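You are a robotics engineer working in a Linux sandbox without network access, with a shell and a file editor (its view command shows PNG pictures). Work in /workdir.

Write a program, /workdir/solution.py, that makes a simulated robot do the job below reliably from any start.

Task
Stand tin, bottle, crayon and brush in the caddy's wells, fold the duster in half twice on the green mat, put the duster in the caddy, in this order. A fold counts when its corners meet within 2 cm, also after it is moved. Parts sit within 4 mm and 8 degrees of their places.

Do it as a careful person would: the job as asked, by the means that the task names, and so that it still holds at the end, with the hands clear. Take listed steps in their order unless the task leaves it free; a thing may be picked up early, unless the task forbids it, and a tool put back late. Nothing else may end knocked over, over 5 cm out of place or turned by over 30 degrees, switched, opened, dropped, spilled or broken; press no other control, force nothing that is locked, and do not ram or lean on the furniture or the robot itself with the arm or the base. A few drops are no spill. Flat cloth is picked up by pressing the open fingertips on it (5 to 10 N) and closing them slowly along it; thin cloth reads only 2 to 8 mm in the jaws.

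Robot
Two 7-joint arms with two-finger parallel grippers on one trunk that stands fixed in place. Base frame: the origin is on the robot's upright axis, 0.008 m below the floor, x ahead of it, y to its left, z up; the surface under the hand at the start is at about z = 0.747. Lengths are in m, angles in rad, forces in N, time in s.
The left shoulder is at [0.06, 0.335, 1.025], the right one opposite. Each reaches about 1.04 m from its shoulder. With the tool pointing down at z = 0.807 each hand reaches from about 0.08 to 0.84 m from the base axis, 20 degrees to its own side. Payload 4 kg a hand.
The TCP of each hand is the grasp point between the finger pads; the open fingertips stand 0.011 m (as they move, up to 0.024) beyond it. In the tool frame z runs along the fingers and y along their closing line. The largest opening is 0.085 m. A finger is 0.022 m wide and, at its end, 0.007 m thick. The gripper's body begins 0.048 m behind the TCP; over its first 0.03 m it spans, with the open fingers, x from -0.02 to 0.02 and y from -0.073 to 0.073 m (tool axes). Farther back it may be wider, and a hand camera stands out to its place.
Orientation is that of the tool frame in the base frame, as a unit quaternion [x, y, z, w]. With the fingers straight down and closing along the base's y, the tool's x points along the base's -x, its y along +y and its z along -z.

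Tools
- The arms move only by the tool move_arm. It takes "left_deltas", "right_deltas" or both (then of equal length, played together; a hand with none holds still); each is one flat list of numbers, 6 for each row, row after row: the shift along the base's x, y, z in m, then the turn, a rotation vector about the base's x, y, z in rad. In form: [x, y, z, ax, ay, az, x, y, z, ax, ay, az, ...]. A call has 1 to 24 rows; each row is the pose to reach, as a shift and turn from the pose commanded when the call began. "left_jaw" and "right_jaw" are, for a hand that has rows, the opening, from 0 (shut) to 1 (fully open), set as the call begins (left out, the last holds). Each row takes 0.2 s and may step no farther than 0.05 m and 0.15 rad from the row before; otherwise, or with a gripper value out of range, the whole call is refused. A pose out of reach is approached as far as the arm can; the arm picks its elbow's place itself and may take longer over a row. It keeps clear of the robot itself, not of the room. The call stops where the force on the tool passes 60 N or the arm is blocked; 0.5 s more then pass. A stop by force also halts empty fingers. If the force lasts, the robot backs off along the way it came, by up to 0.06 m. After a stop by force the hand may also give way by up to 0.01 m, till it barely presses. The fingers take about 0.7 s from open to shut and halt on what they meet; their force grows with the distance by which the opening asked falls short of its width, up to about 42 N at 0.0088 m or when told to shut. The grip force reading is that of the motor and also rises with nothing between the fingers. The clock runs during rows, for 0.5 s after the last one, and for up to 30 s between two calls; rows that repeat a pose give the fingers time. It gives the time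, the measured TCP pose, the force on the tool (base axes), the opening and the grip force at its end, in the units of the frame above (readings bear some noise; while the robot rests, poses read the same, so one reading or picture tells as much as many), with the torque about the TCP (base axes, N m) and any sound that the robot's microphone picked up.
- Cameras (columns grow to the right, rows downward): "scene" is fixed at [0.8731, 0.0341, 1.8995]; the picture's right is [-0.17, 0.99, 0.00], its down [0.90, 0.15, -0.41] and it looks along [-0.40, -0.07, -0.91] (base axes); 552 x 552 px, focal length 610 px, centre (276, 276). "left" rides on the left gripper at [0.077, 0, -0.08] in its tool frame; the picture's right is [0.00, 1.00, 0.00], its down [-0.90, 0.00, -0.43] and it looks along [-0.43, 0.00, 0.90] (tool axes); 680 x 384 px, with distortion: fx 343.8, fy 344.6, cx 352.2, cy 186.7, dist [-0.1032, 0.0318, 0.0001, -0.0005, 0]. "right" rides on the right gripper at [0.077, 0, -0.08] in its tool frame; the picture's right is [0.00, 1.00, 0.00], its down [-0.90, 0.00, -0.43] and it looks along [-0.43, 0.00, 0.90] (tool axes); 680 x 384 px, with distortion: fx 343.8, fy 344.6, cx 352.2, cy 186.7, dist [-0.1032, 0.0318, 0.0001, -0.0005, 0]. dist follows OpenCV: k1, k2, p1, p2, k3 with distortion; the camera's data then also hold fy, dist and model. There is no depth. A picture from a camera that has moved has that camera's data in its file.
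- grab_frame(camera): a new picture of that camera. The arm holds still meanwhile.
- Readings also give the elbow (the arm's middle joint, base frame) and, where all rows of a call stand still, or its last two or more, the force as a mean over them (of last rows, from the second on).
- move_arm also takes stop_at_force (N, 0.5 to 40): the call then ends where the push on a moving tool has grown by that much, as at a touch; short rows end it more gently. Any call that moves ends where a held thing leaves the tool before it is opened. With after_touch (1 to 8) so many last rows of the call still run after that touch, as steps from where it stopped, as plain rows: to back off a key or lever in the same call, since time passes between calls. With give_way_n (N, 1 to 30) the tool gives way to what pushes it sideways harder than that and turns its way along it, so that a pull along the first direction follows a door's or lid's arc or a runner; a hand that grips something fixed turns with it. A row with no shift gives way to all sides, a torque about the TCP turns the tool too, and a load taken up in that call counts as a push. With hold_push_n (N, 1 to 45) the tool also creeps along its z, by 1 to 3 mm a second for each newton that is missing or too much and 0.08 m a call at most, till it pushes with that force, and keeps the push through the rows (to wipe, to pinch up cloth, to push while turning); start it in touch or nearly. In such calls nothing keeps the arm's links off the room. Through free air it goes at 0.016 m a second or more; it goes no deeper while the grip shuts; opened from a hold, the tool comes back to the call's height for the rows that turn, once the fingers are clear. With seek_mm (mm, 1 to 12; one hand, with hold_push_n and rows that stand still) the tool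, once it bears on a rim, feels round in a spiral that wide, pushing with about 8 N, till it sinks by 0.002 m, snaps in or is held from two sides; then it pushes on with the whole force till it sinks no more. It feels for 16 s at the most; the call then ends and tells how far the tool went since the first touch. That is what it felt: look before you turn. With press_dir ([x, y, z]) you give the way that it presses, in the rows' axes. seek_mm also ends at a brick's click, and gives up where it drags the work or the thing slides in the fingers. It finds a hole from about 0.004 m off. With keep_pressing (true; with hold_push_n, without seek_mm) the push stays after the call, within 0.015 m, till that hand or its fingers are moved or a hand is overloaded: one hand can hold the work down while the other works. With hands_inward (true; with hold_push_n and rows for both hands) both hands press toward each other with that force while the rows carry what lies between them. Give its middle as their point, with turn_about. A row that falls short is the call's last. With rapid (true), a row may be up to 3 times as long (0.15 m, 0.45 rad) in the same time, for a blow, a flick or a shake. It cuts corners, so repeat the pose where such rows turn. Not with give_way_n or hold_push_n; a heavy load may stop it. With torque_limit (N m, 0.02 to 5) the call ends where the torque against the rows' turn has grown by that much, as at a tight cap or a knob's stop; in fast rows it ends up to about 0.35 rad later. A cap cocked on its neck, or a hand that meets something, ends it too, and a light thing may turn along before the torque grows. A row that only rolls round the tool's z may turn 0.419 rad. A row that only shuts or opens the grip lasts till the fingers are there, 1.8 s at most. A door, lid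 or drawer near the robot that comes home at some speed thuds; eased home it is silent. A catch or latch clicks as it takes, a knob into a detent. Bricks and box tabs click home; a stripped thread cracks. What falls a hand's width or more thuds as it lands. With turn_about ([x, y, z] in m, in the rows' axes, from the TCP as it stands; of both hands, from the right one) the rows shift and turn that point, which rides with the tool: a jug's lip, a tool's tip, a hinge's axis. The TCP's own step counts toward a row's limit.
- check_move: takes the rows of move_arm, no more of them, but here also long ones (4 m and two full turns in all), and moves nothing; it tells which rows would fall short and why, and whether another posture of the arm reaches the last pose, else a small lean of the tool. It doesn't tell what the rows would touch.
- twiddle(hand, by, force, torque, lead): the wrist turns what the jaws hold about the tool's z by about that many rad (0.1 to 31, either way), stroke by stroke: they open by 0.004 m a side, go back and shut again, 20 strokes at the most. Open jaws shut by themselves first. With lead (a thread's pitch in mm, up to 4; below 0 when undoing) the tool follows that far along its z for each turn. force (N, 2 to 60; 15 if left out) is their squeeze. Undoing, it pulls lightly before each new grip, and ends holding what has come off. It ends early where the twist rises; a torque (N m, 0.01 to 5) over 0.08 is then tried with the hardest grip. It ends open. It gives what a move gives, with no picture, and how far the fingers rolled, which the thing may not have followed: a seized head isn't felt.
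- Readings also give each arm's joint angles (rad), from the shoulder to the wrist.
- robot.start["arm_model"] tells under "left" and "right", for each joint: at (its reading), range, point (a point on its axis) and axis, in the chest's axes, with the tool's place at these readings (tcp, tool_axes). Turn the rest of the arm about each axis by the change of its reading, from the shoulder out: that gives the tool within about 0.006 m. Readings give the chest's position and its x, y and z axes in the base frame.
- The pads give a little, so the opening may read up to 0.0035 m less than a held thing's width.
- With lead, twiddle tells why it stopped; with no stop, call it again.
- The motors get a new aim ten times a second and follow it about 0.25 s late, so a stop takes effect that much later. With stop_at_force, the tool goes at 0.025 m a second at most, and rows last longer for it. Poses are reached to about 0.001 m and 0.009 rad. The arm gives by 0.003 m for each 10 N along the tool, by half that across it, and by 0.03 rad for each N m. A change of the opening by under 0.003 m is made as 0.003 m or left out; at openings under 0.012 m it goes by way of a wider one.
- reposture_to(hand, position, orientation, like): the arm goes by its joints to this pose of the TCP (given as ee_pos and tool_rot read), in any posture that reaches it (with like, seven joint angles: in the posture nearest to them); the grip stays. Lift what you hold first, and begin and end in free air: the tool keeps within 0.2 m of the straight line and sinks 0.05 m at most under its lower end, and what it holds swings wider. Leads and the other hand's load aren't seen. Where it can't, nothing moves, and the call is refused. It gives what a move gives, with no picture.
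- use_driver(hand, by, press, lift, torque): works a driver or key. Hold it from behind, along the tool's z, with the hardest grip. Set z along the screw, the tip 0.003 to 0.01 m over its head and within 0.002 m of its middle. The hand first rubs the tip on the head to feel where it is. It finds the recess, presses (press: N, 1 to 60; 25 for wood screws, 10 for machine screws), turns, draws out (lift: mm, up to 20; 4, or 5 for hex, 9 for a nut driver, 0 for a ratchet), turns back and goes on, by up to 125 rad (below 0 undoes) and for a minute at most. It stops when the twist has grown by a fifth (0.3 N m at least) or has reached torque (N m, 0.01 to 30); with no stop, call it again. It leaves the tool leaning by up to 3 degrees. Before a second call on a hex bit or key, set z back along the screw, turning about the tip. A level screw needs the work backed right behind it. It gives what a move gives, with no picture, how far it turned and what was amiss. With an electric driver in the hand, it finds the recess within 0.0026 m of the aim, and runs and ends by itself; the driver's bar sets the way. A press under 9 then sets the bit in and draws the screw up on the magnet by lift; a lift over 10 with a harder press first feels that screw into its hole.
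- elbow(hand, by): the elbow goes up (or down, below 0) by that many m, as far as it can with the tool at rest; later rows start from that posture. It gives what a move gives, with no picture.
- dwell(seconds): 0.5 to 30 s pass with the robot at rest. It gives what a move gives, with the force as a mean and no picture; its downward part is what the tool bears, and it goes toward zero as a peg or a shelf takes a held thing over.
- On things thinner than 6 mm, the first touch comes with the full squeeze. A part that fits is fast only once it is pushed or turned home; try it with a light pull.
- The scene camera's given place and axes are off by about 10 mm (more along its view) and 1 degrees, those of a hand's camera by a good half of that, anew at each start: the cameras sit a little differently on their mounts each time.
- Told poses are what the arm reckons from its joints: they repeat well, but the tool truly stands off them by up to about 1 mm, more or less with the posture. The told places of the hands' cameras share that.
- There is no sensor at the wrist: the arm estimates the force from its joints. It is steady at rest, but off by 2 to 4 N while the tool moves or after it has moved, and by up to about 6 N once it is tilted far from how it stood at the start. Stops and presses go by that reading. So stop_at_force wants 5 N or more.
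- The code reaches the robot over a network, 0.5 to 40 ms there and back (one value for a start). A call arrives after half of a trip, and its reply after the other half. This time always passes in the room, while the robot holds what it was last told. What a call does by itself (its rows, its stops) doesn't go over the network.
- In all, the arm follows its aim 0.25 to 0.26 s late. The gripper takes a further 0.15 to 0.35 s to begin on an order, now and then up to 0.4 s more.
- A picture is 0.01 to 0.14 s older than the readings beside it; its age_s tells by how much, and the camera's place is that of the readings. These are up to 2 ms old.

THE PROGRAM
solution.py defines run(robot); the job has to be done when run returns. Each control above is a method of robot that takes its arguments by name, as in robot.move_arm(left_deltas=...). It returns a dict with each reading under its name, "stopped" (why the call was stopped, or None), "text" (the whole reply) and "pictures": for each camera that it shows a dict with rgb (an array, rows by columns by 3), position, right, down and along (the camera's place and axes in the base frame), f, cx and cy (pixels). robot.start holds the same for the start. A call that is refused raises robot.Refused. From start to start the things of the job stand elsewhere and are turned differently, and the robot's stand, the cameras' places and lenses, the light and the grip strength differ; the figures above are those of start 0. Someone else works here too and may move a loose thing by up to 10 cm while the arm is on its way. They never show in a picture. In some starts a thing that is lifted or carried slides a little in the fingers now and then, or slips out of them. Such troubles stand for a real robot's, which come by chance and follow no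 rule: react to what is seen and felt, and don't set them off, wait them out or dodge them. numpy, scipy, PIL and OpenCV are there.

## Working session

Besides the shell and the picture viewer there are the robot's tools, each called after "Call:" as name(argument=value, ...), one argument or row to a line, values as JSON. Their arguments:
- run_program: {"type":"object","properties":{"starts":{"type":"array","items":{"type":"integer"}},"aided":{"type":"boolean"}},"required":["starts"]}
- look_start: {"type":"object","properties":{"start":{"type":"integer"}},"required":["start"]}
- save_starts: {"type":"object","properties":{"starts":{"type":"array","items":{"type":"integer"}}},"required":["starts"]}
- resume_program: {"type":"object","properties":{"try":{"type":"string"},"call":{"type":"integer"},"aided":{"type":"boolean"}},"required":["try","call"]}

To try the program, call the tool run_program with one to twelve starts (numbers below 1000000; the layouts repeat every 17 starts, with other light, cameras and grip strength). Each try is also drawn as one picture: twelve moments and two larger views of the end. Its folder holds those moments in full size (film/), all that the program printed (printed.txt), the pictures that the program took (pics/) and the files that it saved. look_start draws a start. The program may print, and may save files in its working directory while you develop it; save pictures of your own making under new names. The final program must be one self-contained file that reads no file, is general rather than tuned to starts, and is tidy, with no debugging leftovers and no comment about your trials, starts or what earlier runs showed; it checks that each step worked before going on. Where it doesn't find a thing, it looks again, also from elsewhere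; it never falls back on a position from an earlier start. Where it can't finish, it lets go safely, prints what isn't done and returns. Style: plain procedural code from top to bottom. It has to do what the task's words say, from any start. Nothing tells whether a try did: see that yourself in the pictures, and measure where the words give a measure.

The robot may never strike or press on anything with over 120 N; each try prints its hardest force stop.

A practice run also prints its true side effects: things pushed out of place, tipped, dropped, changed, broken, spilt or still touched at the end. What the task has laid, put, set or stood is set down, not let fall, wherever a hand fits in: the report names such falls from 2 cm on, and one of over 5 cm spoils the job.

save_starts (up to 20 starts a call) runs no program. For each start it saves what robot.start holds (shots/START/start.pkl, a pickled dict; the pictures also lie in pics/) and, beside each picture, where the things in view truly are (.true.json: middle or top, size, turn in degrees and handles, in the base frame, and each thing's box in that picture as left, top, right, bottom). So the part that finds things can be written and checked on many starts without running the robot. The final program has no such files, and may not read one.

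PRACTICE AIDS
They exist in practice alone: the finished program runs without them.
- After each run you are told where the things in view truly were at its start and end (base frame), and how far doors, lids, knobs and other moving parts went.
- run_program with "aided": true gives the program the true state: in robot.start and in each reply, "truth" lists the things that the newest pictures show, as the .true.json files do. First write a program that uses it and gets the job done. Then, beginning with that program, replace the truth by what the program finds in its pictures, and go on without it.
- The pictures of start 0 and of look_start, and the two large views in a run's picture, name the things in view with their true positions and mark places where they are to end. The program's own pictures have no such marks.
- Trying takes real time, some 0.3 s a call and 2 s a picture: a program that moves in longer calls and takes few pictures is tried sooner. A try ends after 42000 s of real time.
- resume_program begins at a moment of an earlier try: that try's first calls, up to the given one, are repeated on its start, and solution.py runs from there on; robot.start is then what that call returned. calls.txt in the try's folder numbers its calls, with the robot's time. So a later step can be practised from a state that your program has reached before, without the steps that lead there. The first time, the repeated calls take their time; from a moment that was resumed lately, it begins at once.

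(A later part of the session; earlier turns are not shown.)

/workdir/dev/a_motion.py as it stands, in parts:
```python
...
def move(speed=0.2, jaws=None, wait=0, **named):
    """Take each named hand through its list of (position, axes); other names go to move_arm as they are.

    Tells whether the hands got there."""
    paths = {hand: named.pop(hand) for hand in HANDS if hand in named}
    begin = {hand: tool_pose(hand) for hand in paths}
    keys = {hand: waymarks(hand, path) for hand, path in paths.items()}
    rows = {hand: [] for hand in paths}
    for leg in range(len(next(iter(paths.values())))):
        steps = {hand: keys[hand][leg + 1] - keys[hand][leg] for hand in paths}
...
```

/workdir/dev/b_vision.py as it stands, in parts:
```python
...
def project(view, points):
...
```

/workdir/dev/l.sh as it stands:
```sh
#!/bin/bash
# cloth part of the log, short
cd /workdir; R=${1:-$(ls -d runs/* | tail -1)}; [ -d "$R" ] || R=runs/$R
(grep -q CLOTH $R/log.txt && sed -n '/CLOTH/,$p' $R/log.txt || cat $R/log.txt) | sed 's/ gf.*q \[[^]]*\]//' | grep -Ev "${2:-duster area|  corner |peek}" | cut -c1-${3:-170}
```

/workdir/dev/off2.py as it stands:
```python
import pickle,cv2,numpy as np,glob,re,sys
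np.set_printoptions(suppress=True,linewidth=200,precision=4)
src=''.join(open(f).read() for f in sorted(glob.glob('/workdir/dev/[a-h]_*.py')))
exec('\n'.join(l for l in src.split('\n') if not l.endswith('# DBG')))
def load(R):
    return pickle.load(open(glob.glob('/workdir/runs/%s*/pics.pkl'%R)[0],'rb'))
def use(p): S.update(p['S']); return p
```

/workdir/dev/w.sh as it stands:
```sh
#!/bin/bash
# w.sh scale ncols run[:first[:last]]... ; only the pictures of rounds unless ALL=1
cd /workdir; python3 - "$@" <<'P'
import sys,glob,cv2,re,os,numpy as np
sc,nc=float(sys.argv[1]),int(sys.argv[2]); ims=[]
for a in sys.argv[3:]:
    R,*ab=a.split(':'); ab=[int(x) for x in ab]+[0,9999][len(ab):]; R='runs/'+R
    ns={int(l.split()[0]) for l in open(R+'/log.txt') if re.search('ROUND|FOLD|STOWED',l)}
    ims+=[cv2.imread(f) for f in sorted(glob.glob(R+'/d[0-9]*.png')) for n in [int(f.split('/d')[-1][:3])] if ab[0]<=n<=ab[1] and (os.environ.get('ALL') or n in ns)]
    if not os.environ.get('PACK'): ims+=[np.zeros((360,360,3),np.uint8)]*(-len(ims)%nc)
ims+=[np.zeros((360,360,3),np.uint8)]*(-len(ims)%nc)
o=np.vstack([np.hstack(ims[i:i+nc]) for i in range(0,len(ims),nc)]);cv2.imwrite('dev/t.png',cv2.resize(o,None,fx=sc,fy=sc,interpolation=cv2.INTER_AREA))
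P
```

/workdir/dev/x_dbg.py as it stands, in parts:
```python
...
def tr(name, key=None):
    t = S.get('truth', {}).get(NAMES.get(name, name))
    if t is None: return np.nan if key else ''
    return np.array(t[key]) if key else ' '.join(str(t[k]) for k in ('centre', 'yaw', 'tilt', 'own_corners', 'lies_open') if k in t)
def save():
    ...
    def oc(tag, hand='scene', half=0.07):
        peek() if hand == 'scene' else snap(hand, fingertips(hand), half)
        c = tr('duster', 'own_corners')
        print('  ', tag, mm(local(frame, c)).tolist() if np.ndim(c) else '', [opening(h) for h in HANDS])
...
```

View /workdir/dev/t.png

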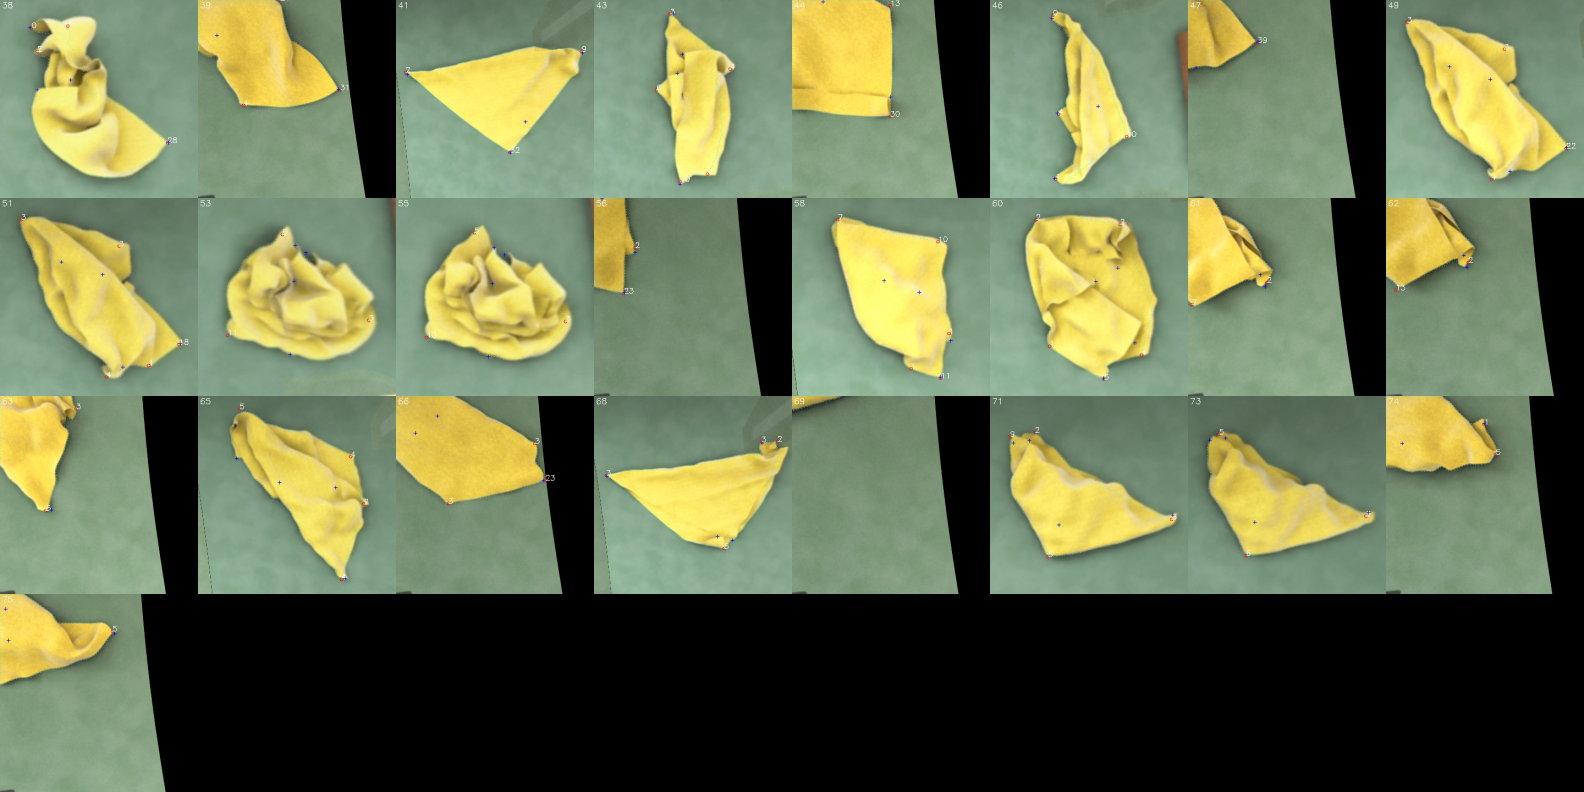

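```bash
cd /workdir; python3 - <<'P'
import glob,cv2,re,numpy as np
rows=[]
for R in sorted(glob.glob('runs/105_*')):
    ns=[int(l.split()[0]) for l in open(R+'/log.txt') if re.search('ROUND',l)][:11]
    ims=[cv2.resize(cv2.imread(R+'/d%03d.png'%n),(150,150),interpolation=cv2.INTER_AREA) for n in ns]
    rows.append(np.hstack(ims+[np.zeros((150,150,3),np.uint8)]*(11-len(ims))))
cv2.imwrite('dev/t.png',np.vstack(rows))
P
grep -n '"""' dev/old_f_spread.txt dev/old_g_spread2.txt | cut -c1-210; which gcc cc g++ clang; python3 -c "import mujoco" 2>&1 | tail -1
```

```text
dev/old_f_spread.txt:6:    """The tool pose whose fingertips are over the spot, their lowest edge at this height."""
dev/old_f_spread.txt:12:    """As tip_pose with shut fingers, the tool leaning as far as the arm needs."""
dev/old_f_spread.txt:23:    """The hands that reach these two places without crossing."""
dev/old_f_spread.txt:28:    """Tool axes that put both fingertips on the spot, closing across `yaw`, with wrist room for a `later` turn; or None."""
dev/old_f_spread.txt:45:    """Press the open fingertips on the cloth at each hand's (spot, axes), close them along it and lift a little.
dev/old_f_spread.txt:47:    Tells whether the hands hold it."""
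dev/old_f_spread.txt:60:    """Open the fingers a little where they are, and draw them back from the cloth."""
dev/old_f_spread.txt:66:    """Press the pinched cloth on the mat and open the fingers along it, which draws the pinched ridge flat."""
dev/old_f_spread.txt:81:    """Lift the pinched cloth till this length of it hangs, and draw it down along `direction` so that the hands end at `ends`.
dev/old_f_spread.txt:83:    `aims` are the bearings that the hands' grips are to have, `roll` is how far the fingertips point back at the end."""
dev/old_f_spread.txt:101:    """The tool pose that has the shut fingertips at this height over the spot, with the camera on the hand's own side."""
dev/old_f_spread.txt:106:    """Press the shut fingertips on the cloth and draw it over the mat; `ways` has a start and an end for each hand."""
dev/old_f_spread.txt:117:    """The duster's outline round a spot, from above it."""
dev/old_f_spread.txt:124:    """The corner at which the outline reaches farthest along `out`, or None where it ends blunt."""
dev/old_f_spread.txt:131:    """The middle of the fold at which the outline ends along `out`, and the depth of the flap that such a fold hides."""
dev/old_f_spread.txt:138:    """Look where a corner should point along `out`; roll it out if it is tucked under. Gives the corner, or None."""
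dev/old_f_spread.txt:158:    """Look closely at a corner and pinch it; `aim` is the bearing that it is to point in later. Tells whether the hand has it."""
dev/old_f_spread.txt:167:    """Pinch a ridge with this bearing at the spot; `aim` is the bearing that it is to have later."""
dev/old_f_spread.txt:176:    """Lay the duster, held by two neighbouring corners, on the workplace: `way` is 1 to end far from the robot, -1 near it."""
dev/old_f_spread.txt:184:    """Hang the duster by a corner, then by that and the hem opposite, then by two neighbouring corners, laying it down each time."""
dev/old_f_spread.txt:209:    """Lower what the hands still hold of the duster onto the mat, and let go."""
dev/old_f_spread.txt:222:    """The four directions in which the corners of a nearly open duster should point, anticlockwise."""
dev/old_f_spread.txt:228:    """Draw two opposite corners to where those of a flat square would lie."""
dev/old_f_spread.txt:237:    """Get the duster to lie open and flat on the mat. Gives its four corners, anticlockwise."""
dev/old_g_spread2.txt:6:    """The duster's outline round a spot, from above it."""
dev/old_g_spread2.txt:13:    """The corner at which the outline reaches farthest along `out`, or None where it ends blunt."""
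dev/old_g_spread2.txt:20:    """The middle of the fold at which the outline ends along `out`, and the depth of the flap that such a fold hides."""
dev/old_g_spread2.txt:27:    """Roll out a corner that is tucked under, by drawing the cloth back over it and out again."""
dev/old_g_spread2.txt:37:    """Stroke a corner that stands up down, and stiffen it with a pinch along its middle."""
dev/old_g_spread2.txt:50:    """Lift the duster by a corner and lay it across the workplace, so that the opposite corner trails. Gives that corner, or None."""
dev/old_g_spread2.txt:78:    """With one corner in the left hand, take the hem by the opposite corner and lay the duster down between them."""
dev/old_g_spread2.txt:90:    """The duster's straight edges, first those that most look like a whole hem; the one that faces `used` is where it was last held.
dev/old_g_spread2.txt:92:    Each is given as its direction and two ridges to take it by: on the tip of a corner, else just inside the edge."""
dev/old_g_spread2.txt:112:    """The ridges by which each hand takes this hem, the spin that lays it across the robot and the way it then faces; or None."""
dev/old_g_spread2.txt:122:    """Lift the duster by any place at which the fingers have room, and lay it on the workplace."""
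dev/old_g_spread2.txt:139:    """Hang the duster up and lay it out again: by a hem if one shows, else by two opposite corners, else by any place.
dev/old_g_spread2.txt:141:    `idle` counts the layings that have not opened it further. Gives the way the held edge faces."""
dev/old_g_spread2.txt:163:    """Lay what the hands still hold of the duster on the workplace, and let go."""
dev/old_g_spread2.txt:180:    """The four directions in which the corners of a nearly open duster should point, anticlockwise."""
dev/old_g_spread2.txt:186:    """For the corner of the nearly open duster that should point along `out`: where it is folded, how deep, and the way it unfolds."""
dev/old_g_spread2.txt:197:    """Draw two opposite corners apart, each from a start to an end."""
dev/old_g_spread2.txt:204:    """Get the duster to lie open and flat on the mat. Gives its four corners, anticlockwise."""which: no gcc in (/usr/local/sbin:/usr/local/bin:/usr/sbin:/usr/bin:/sbin:/bin)
which: no cc in (/usr/local/sbin:/usr/local/bin:/usr/sbin:/usr/bin:/sbin:/bin)
which: no g++ in (/usr/local/sbin:/usr/local/bin:/usr/sbin:/usr/bin:/sbin:/bin)
which: no clang in (/usr/local/sbin:/usr/local/bin:/usr/sbin:/usr/bin:/sbin:/bin)
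```

View /workdir/dev/t.png

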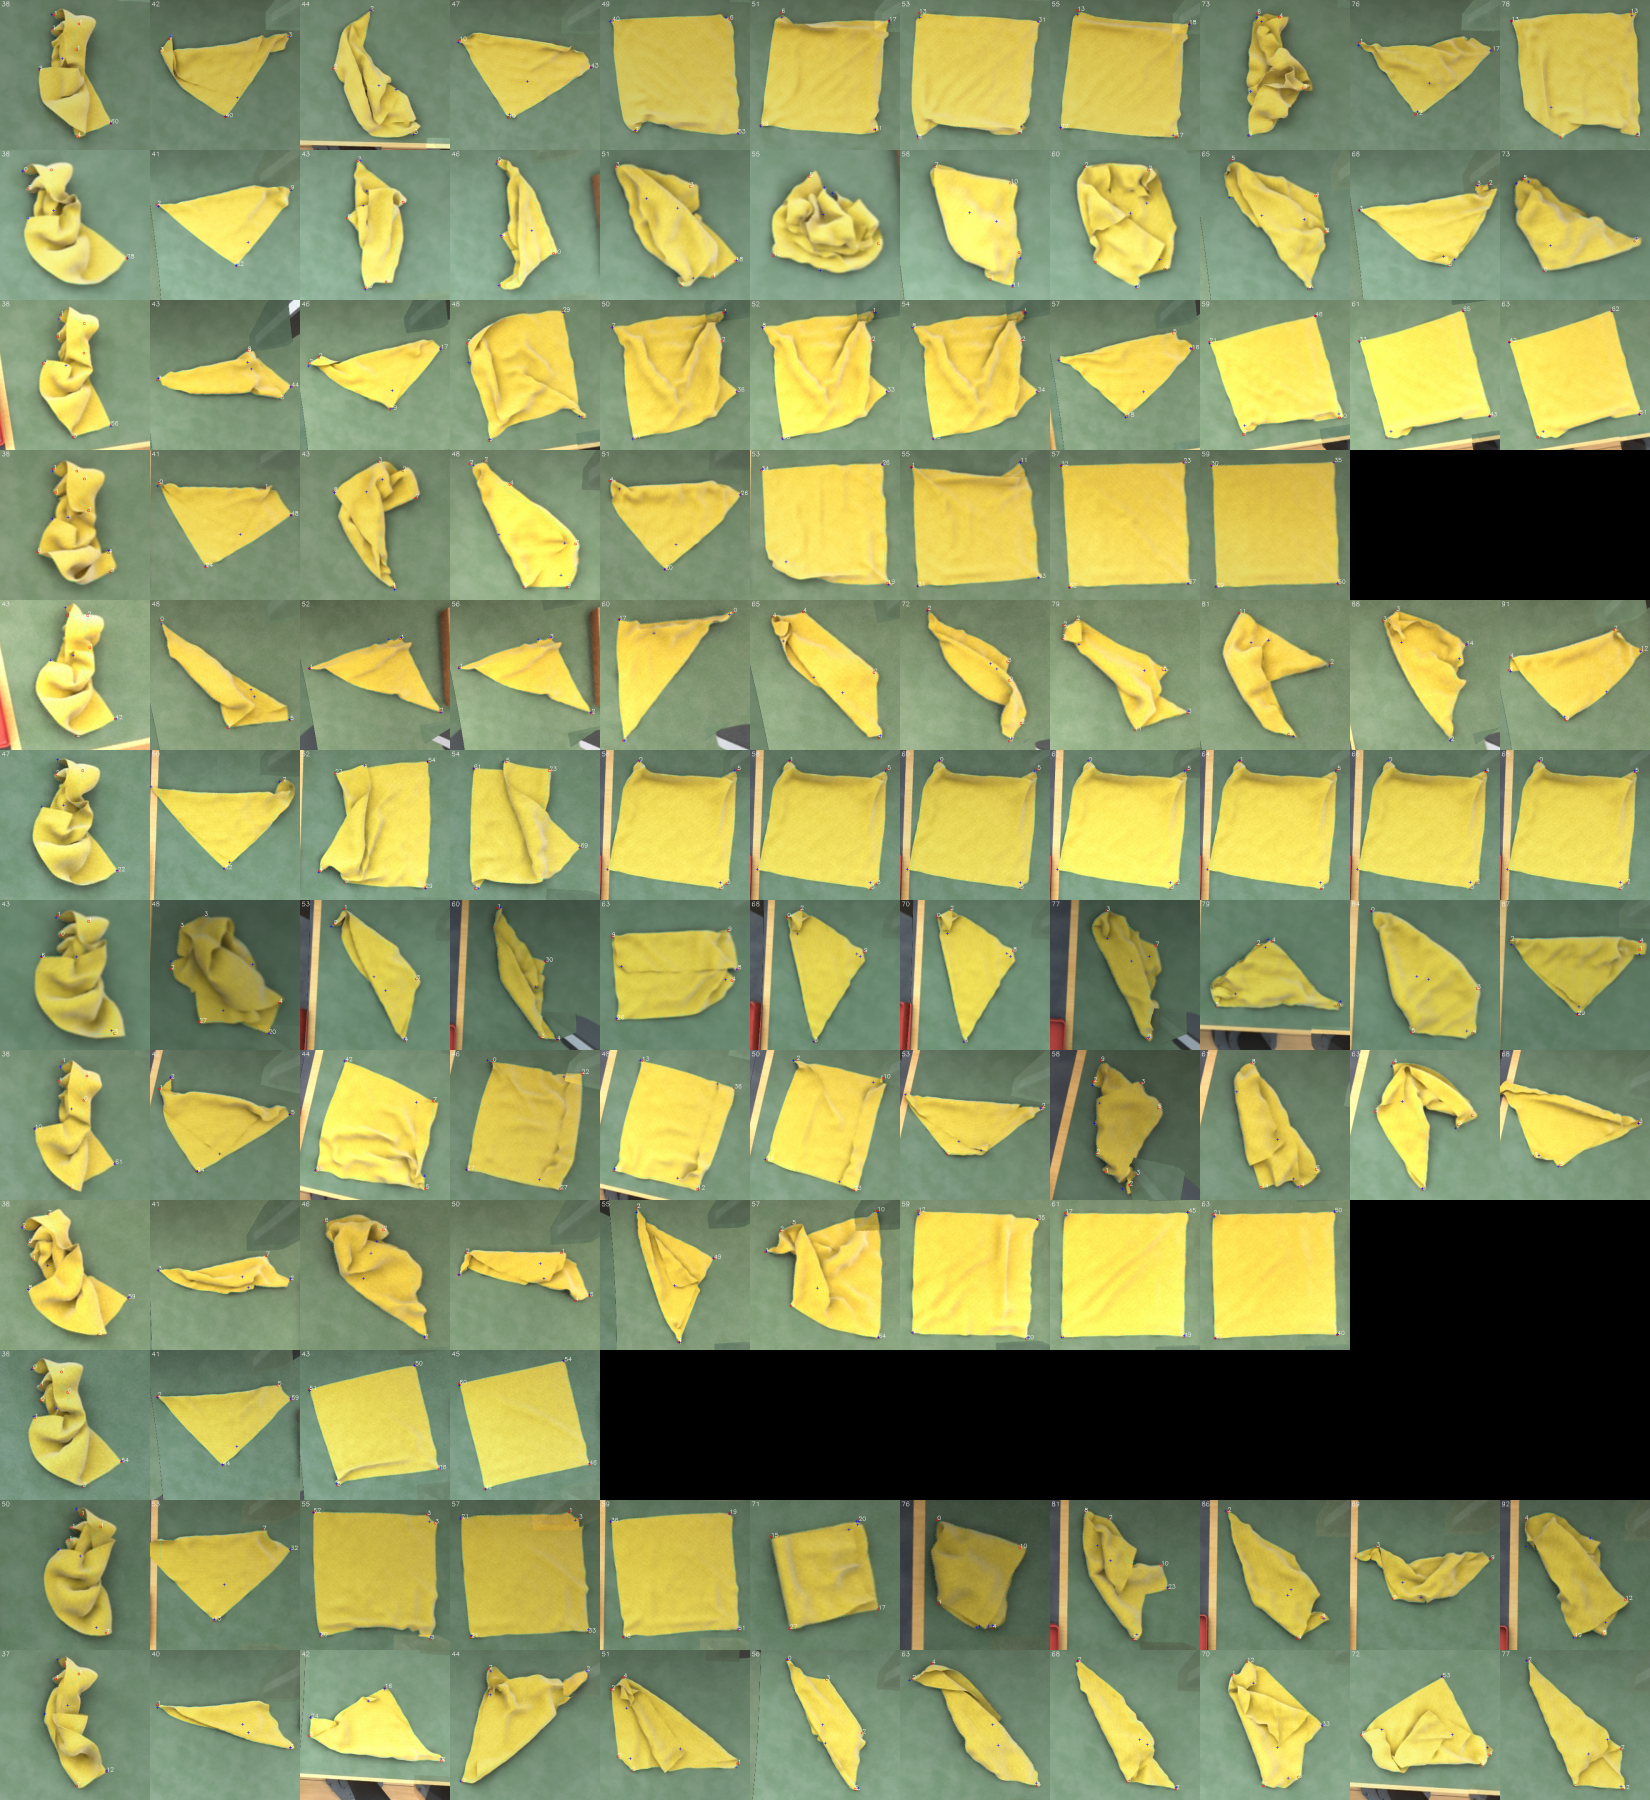

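```bash
cd /workdir; for r in 119 122 127 131 132; do echo == $r; dev/l.sh 105_start$r "duster area|  corner |peek" 190 | awk '/FLAT/{p=1} /REDO/{print; p=0} p{print} /ROUND/{l=$0} /FLAT/{print l}' | grep -Ev "reposture|right off|closed|aim|nipped|raised|under|FLAT"; done;  PACK=1 ALL=1 dev/w.sh 0.55 8 105_start119:56:56 105_start119:85:85 105_start122:60:60 105_start127:64:64 105_start122:74:84 105_start127:78:88 105_start131:60:70
```

```text
== 119
 55 ROUND 7 582.9 area 0.94 1010 h [-2 12 -3 23] depth [ 7 13  1 12] [313 307 310 311] [439 438] True 2/8 15/10 3/1 18/14
 55    pinched 34 {'left': ([0.61, 0.258], 0.0019), 'right': ([0.585, 0.02], 0.0019)}
 56 FOLD1 [0.168 0.32 ] area 0.499 gaps [305, 266, 15, 93, 311, 264] z [ 6. 10.  1. 11.]
 58    crease [[-156, -150, 8], [-319, 56, 10], [-330, 50, 1], [-222, -128, 1]] [0.0851, 0.0281]
 61    traced [36 44] [[-176, -186, 1], [-273, 75, 10], [-287, 75, 1], [-240, -126, 2]] [0.0851, 0.0022]
 65    down [[-181, -183, 1], [-93, 27, 1], [-103, 38, 8], [-157, -104, 1]] [0.0022, 0.0022]
 67    away [[-184, -185, 2], [-99, 31, 1], [-105, 41, 7], [-158, -100, 1]] [0.0137, 0.0851]
 70 FOLD2 [0.242 0.118] area 0.177 gaps [232, 150, 13, 89, 239, 143] z [2. 1. 7. 1.] [[-18, -139, 2], [18, 90, 1], [10, 99, 7], [-10, -50, 1]]
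 70 REDO 712.0 [0.0851, 0.0851]
 84 ROUND 5 906.4 area 0.98 1111 h [ 8  3 11  2] depth [5 3 5 3] [314 311 318 311] [439 447] True 0/4 6/10 0/1 7/11
 84    pinched 34 {'left': ([0.577, 0.259], 0.0019), 'right': ([0.575, 0.018], 0.0019)}
 85 FOLD1 [0.162 0.325] area 0.503 gaps [10, 9, 311, 310, 315, 307] z [11.  1.  8. 16.]
 87    crease [[-324, 1, 11], [-320, 0, 1], [-8, -3, 9], [-13, -2, 17]] [0.0851, 0.0281]
 90    traced [22 14] [[-322, -6, 25], [-320, -6, 16], [-13, -4, 8], [-18, -3, 16]] [0.0851, 0.0019]
 91   !stop 987.7 left [0.6545, 0.0994, 0.819] F [1.1, -1.3, 1.5] w 0.0019 ['stops so far: 1', 'stopped in row 1 (left hand): the arm was blocked (arm near the other arm); the commanded pose
 91   !stop 987.7 right [0.5311, 0.0707, 0.8197] F [-0.4, -2.0, -1.1] w 0.0019 ['stops so far: 1', 'stopped in row 1 (left hand): the arm was blocked (arm near the other arm); the commanded 
 91 REDO 987.7 [0.0019, 0.0019]
== 122
 59 ROUND 8 662.1 area 1.00 1111 h [6 7 4 6] depth [2 4 2 3] [320 316 315 315] [450 445] True 0/6 0/1 1/5 1/1
 59    pinched 34 {'left': ([0.59, 0.236], 0.002), 'right': ([0.598, -0.012], 0.002)}
 60 FOLD1 [0.164 0.329] area 0.511 gaps [316, 314, 6, 13, 320, 310] z [1. 5. 8. 1.]
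 62    crease [[1, -5, 1], [-315, 6, 4], [-319, 9, 8], [-5, 7, 1]] [0.0853, 0.0281]
 65    traced [17 22] [[-4, -5, 1], [-314, 0, 13], [-317, 6, 17], [-9, 6, 1]] [0.0853, 0.002]
 69    down [[5, -3, 1], [-19, -5, 23], [-16, 3, 29], [-1, 8, 2]] [0.002, 0.002]
 71    away [[6, -3, 1], [-10, 0, 7], [5, 3, 6], [1, 6, 4]] [0.0139, 0.0853]
 74 FOLD2 [0.165 0.159] area 0.252 gaps [17, 5, 15, 11, 8, 12] z [1. 7. 6. 4.] [[5, -5, 1], [-10, -1, 7], [5, 2, 6], [0, 5, 4]]
 79 on pad [21 35]
 80    traced [[-17, -46, 1], [-38, -46, 7], [-21, -45, 6], [-22, -36, 5]] [0.0017, 0.0853]
 82    lifted 0.00 [[-13, -48, 1], [-34, -50, 7], [-16, -49, 6], [-18, -40, 5]] [0.0853, 0.0032]
 82 LAID 0.0032
 84 STOWED [0.155 0.164] area 0.239 gaps [23, 10, 19, 8, 9, 18] z [ 6. 12. 11. 11.] 0.1 off [26 -4  1] turn 5
 84    own [[4, 7, 6], [-7, -13, 12], [6, 0, 11], [-3, 5, 11]]
 85    seated? tin 0.88 0.87 1.0 [-0.2  1.   0.4] [0.685, -0.172, 0.768] 5.0 0
 86    seated? bottle 0.9 0.27 1.0 [-0.3  0.2 -0.4] [0.688, -0.235, 0.793] 111.0 0
 87    seated? crayon 0.88 0.12 1.0 [-0.6  0.9 -0.1] [0.69, -0.286, 0.786] 141.0 0
 88    seated? brush 0.94 0.94 1.0 [ 1.6 -1.3 -0.2] [0.694, -0.344, 0.769] -176.0 0
== 127
 63 ROUND 8 671.5 area 1.00 1111 h [11  0 -1 -1] depth [8 2 2 3] [313 318 315 317] [445 448] True 2/0 5/16 2/4 0/0
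 63    pinched 34 {'left': ([0.546, 0.217], 0.0019), 'right': ([0.551, -0.027], 0.0019)}
 64 FOLD1 [0.163 0.326] area 0.505 gaps [308, 315, 19, 3, 318, 305] z [ 2. 18.  1.  1.]
 66    crease [[-2, 6, 2], [-311, 1, 17], [-320, 1, 1], [-5, 5, 1]] [0.0853, 0.0279]
 69    traced [34 10] [[-8, 4, 2], [-306, -8, 27], [-317, -2, 15], [-9, 3, 1]] [0.0853, 0.0019]
 73    down [[-12, 6, 3], [-37, 0, 19], [-34, 1, 25], [-13, 5, 2]] [0.0019, 0.0019]
 75    away [[-11, 5, 2], [-30, 4, 3], [-28, 8, 8], [-13, 5, 1]] [0.0139, 0.0853]
 78 FOLD2 [0.166 0.162] area 0.263 gaps [18, 16, 6, 2, 18, 16] z [2. 3. 8. 1.] [[9, -1, 2], [-9, -1, 3], [-7, 3, 8], [7, -1, 1]]
 83 on pad [21  6]
 84    traced [[-43, -25, 2], [-62, -26, 2], [-60, -21, 7], [-46, -25, 1]] [0.0028, 0.0853]
 86    lifted 0.00 [[-36, -30, 3], [-56, -29, 1], [-55, -24, 7], [-38, -31, 1]] [0.0853, 0.0028]
 86 LAID 0.0028
 88 STOWED [0.161 0.169] area 0.254 gaps [27, 23, 6, 3, 26, 24] z [ 7.  5. 11.  6.] 0.09 off [9 4 1] turn 4
 88    own [[11, 8, 7], [-10, -8, 5], [-11, -5, 11], [10, 5, 6]]
 89    seated? tin 0.98 0.84 1.0 [-0.2  0.9 -0.1] [0.649, -0.151, 0.762] -148.0 0
 90    seated? bottle 0.99 0.57 1.0 [ 0.4  1.3 -0. ] [0.652, -0.213, 0.787] -89.0 0
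 91    seated? crayon 1.0 0.49 1.0 [-0.2  1.4  0.1] [0.654, -0.265, 0.781] -43.0 0
 92    seated? brush 1.0 0.96 1.0 [ 2.  -1.7 -0.2] [0.658, -0.324, 0.764] -178.0 0
== 131
 45 ROUND 3 335.1 area 0.99 1111 h [5 2 1 1] depth [3 3 1 6] [315 316 315 313] [448 442] True 1/3 1/0 0/6 4/0
 45    pinched 34 {'left': ([0.475, 0.402], 0.0019), 'right': ([0.531, 0.163], 0.0017)}
 46 FOLD1 [0.162 0.324] area 0.502 gaps [317, 312, 5, 5, 318, 311] z [1. 4. 9. 2.]
 48    crease [[0, 3, 1], [-317, 2, 4], [-318, 1, 9], [-6, 3, 2]] [0.0852, 0.0281]
 51    traced [16 12] [[-4, 2, 1], [-313, 1, 16], [-313, 0, 23], [-10, 1, 2]] [0.0852, 0.0019]
 55    down [[4, 1, 1], [-17, -2, 28], [-15, -3, 29], [-1, 1, 2]] [0.0019, 0.0019]
 57    away [[5, 2, 1], [-4, 4, 5], [8, -1, 5], [-1, 2, 2]] [0.0139, 0.0847]
 60 FOLD2 [0.162 0.159] area 0.255 gaps [9, 9, 13, 5, 6, 5] z [1. 5. 5. 2.] [[3, 0, 1], [-6, 2, 5], [6, -3, 5], [-3, 0, 2]]
 65 on pad [21 35]
 66    traced [[-23, -37, 1], [-37, -43, 7], [-27, -46, 5], [-29, -37, 2]] [0.0017, 0.0847]
 68    lifted 0.00 [[-20, -40, 1], [-32, -48, 7], [-22, -51, 4], [-25, -41, 2]] [0.0852, 0.0024]
 68 LAID 0.0024
 70 STOWED [0.166 0.157] area 0.252 gaps [14, 14, 17, 3, 13, 11] z [ 6. 11.  9.  7.] 0.101 off [16 13  1] turn 2
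 70    own [[-1, 5, 6], [-6, -7, 11], [11, -2, 9], [-3, 3, 7]]
 71    seated? tin 0.97 0.99 1.0 [-0.2  0.8 -0.2] [0.584, -0.212, 0.758] 32.0 0
 72    seated? bottle 0.96 0.59 1.0 [ 0.3  0.8 -0.2] [0.523, -0.217, 0.783] -5.0 0
 73    seated? crayon 0.97 0.52 1.0 [-0.4  1.3 -0. ] [0.47, -0.221, 0.776] -4.0 0
 74    seated? brush 1.0 0.99 1.0 [ 0.6  0.4 -0.1] [0.415, -0.226, 0.759] 95.0 0
== 132
 59 ROUND 4 454.1 area 0.97 1111 h [7 6 4 2] depth [ 5  7  7 11] [311 304 302 305] [436 428] True 6/5 11/4 1/5 10/0
 59    pinched 34 {'left': ([0.529, 0.252], 0.002), 'right': ([0.548, 0.016], 0.002)}
 60 FOLD1 [0.163 0.323] area 0.500 gaps [310, 310, 8, 5, 315, 305] z [2. 0. 7. 3.]
 62    crease [[1, 2, 2], [-310, 2, 0], [-315, 3, 7], [-4, 3, 3]] [0.0851, 0.0281]
 65    traced [17 18] [[-2, 2, 2], [-309, 0, 12], [-313, 4, 17], [-8, 3, 3]] [0.0851, 0.002]
 68   !short [ 0.629 -0.019  0.767] 538.0 left [0.6306, -0.0184, 0.7718] F [1.1, 2.0, 4.0] w 0.002 ['right hand out of reach, approached as far as the arm can: row 4 (row 4: joint 6, 7 at it
 68   !short [ 0.508 -0.025  0.766] 538.0 right [0.5075, -0.0191, 0.7748] F [-0.2, 1.5, -0.9] w 0.002 ['right hand out of reach, approached as far as the arm can: row 4 (row 4: joint 6, 7 at
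 68 REDO 538.0 [0.002, 0.002]
```

View /workdir/dev/t.png

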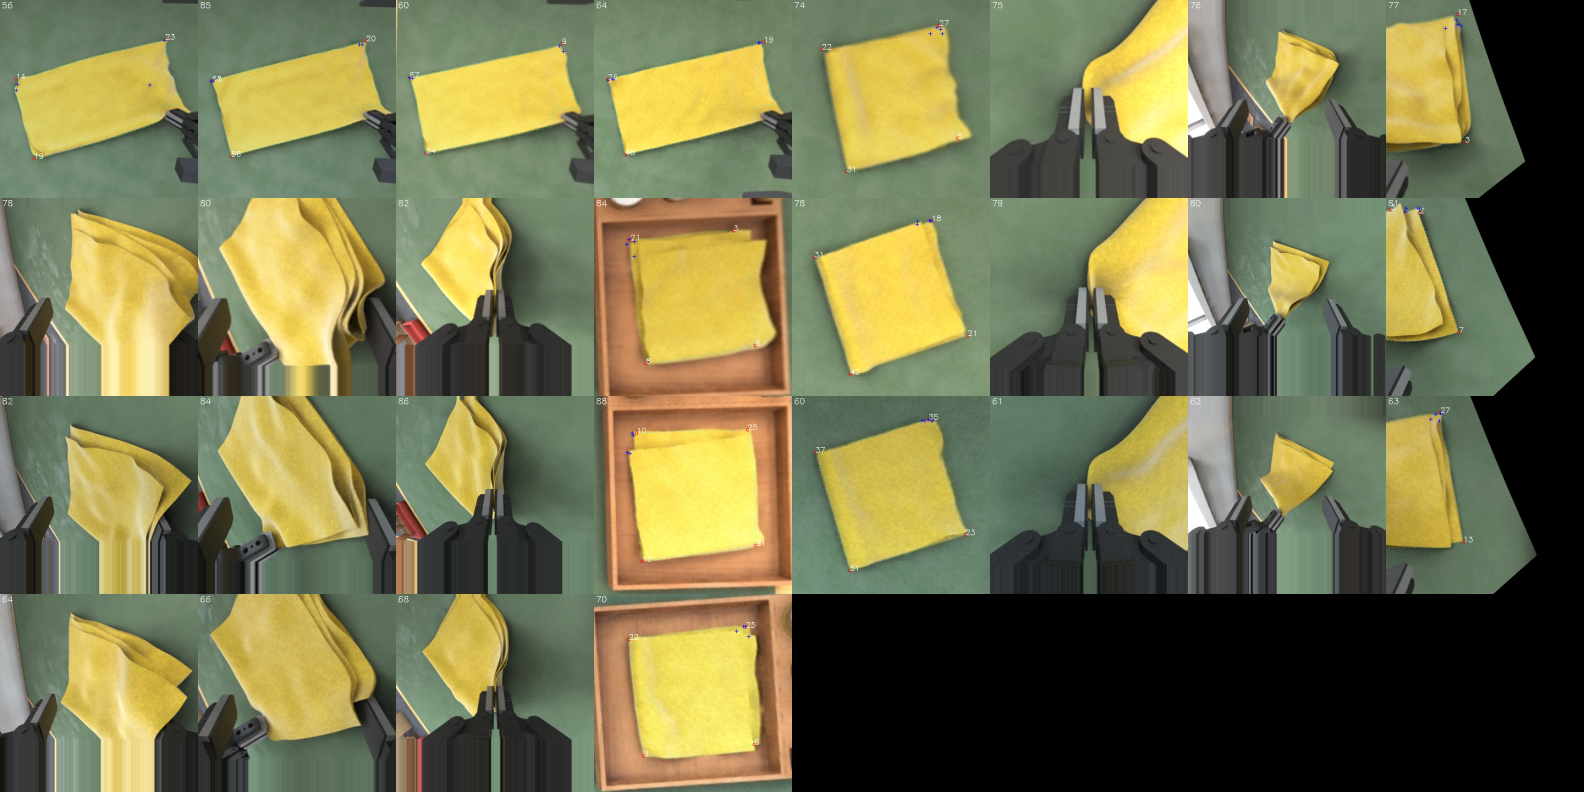

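```bash
cd /workdir; python3 - <<'P'
exec(open('/workdir/dev/off2.py').read())
rows=[]
for R,ns in (('105_start122',(65,66,69,71,73,74)),('105_start131',(51,52,55,57,59,60)),('105_start127',(69,70,73,75,77,78))):
    P=load(R); ims=[]
    for n in ns:
        p=use(P[n-1]); oc=np.array([t for t in p['truth'] if t['name']=='duster'][0]['own_corners'])
        tcp=p['hands']['left'][0]; near=oc[np.argsort(np.linalg.norm(oc-tcp,axis=1))[:2]].mean(0)
        c=project(p,near); r=int(0.045*p['f']/np.linalg.norm(near-p['position']))
        a=cv2.resize(cv2.getRectSubPix(p['rgb'],(2*r,2*r),(float(c[0]),float(c[1]))),(270,270),interpolation=cv2.INTER_CUBIC)
        for k,q in enumerate(project(p,oc)): u=((q-c)*135/r+135).astype(int); cv2.circle(a,tuple(u.tolist()),2,(255,0,0),-1); cv2.putText(a,str(k),tuple((u+4).tolist()),0,.4,(255,0,0))
        ims.append(a)
    rows.append(np.hstack(ims))
cv2.imwrite('dev/t.png',np.vstack(rows)[...,::-1])
P
```

```text
(no output)
```

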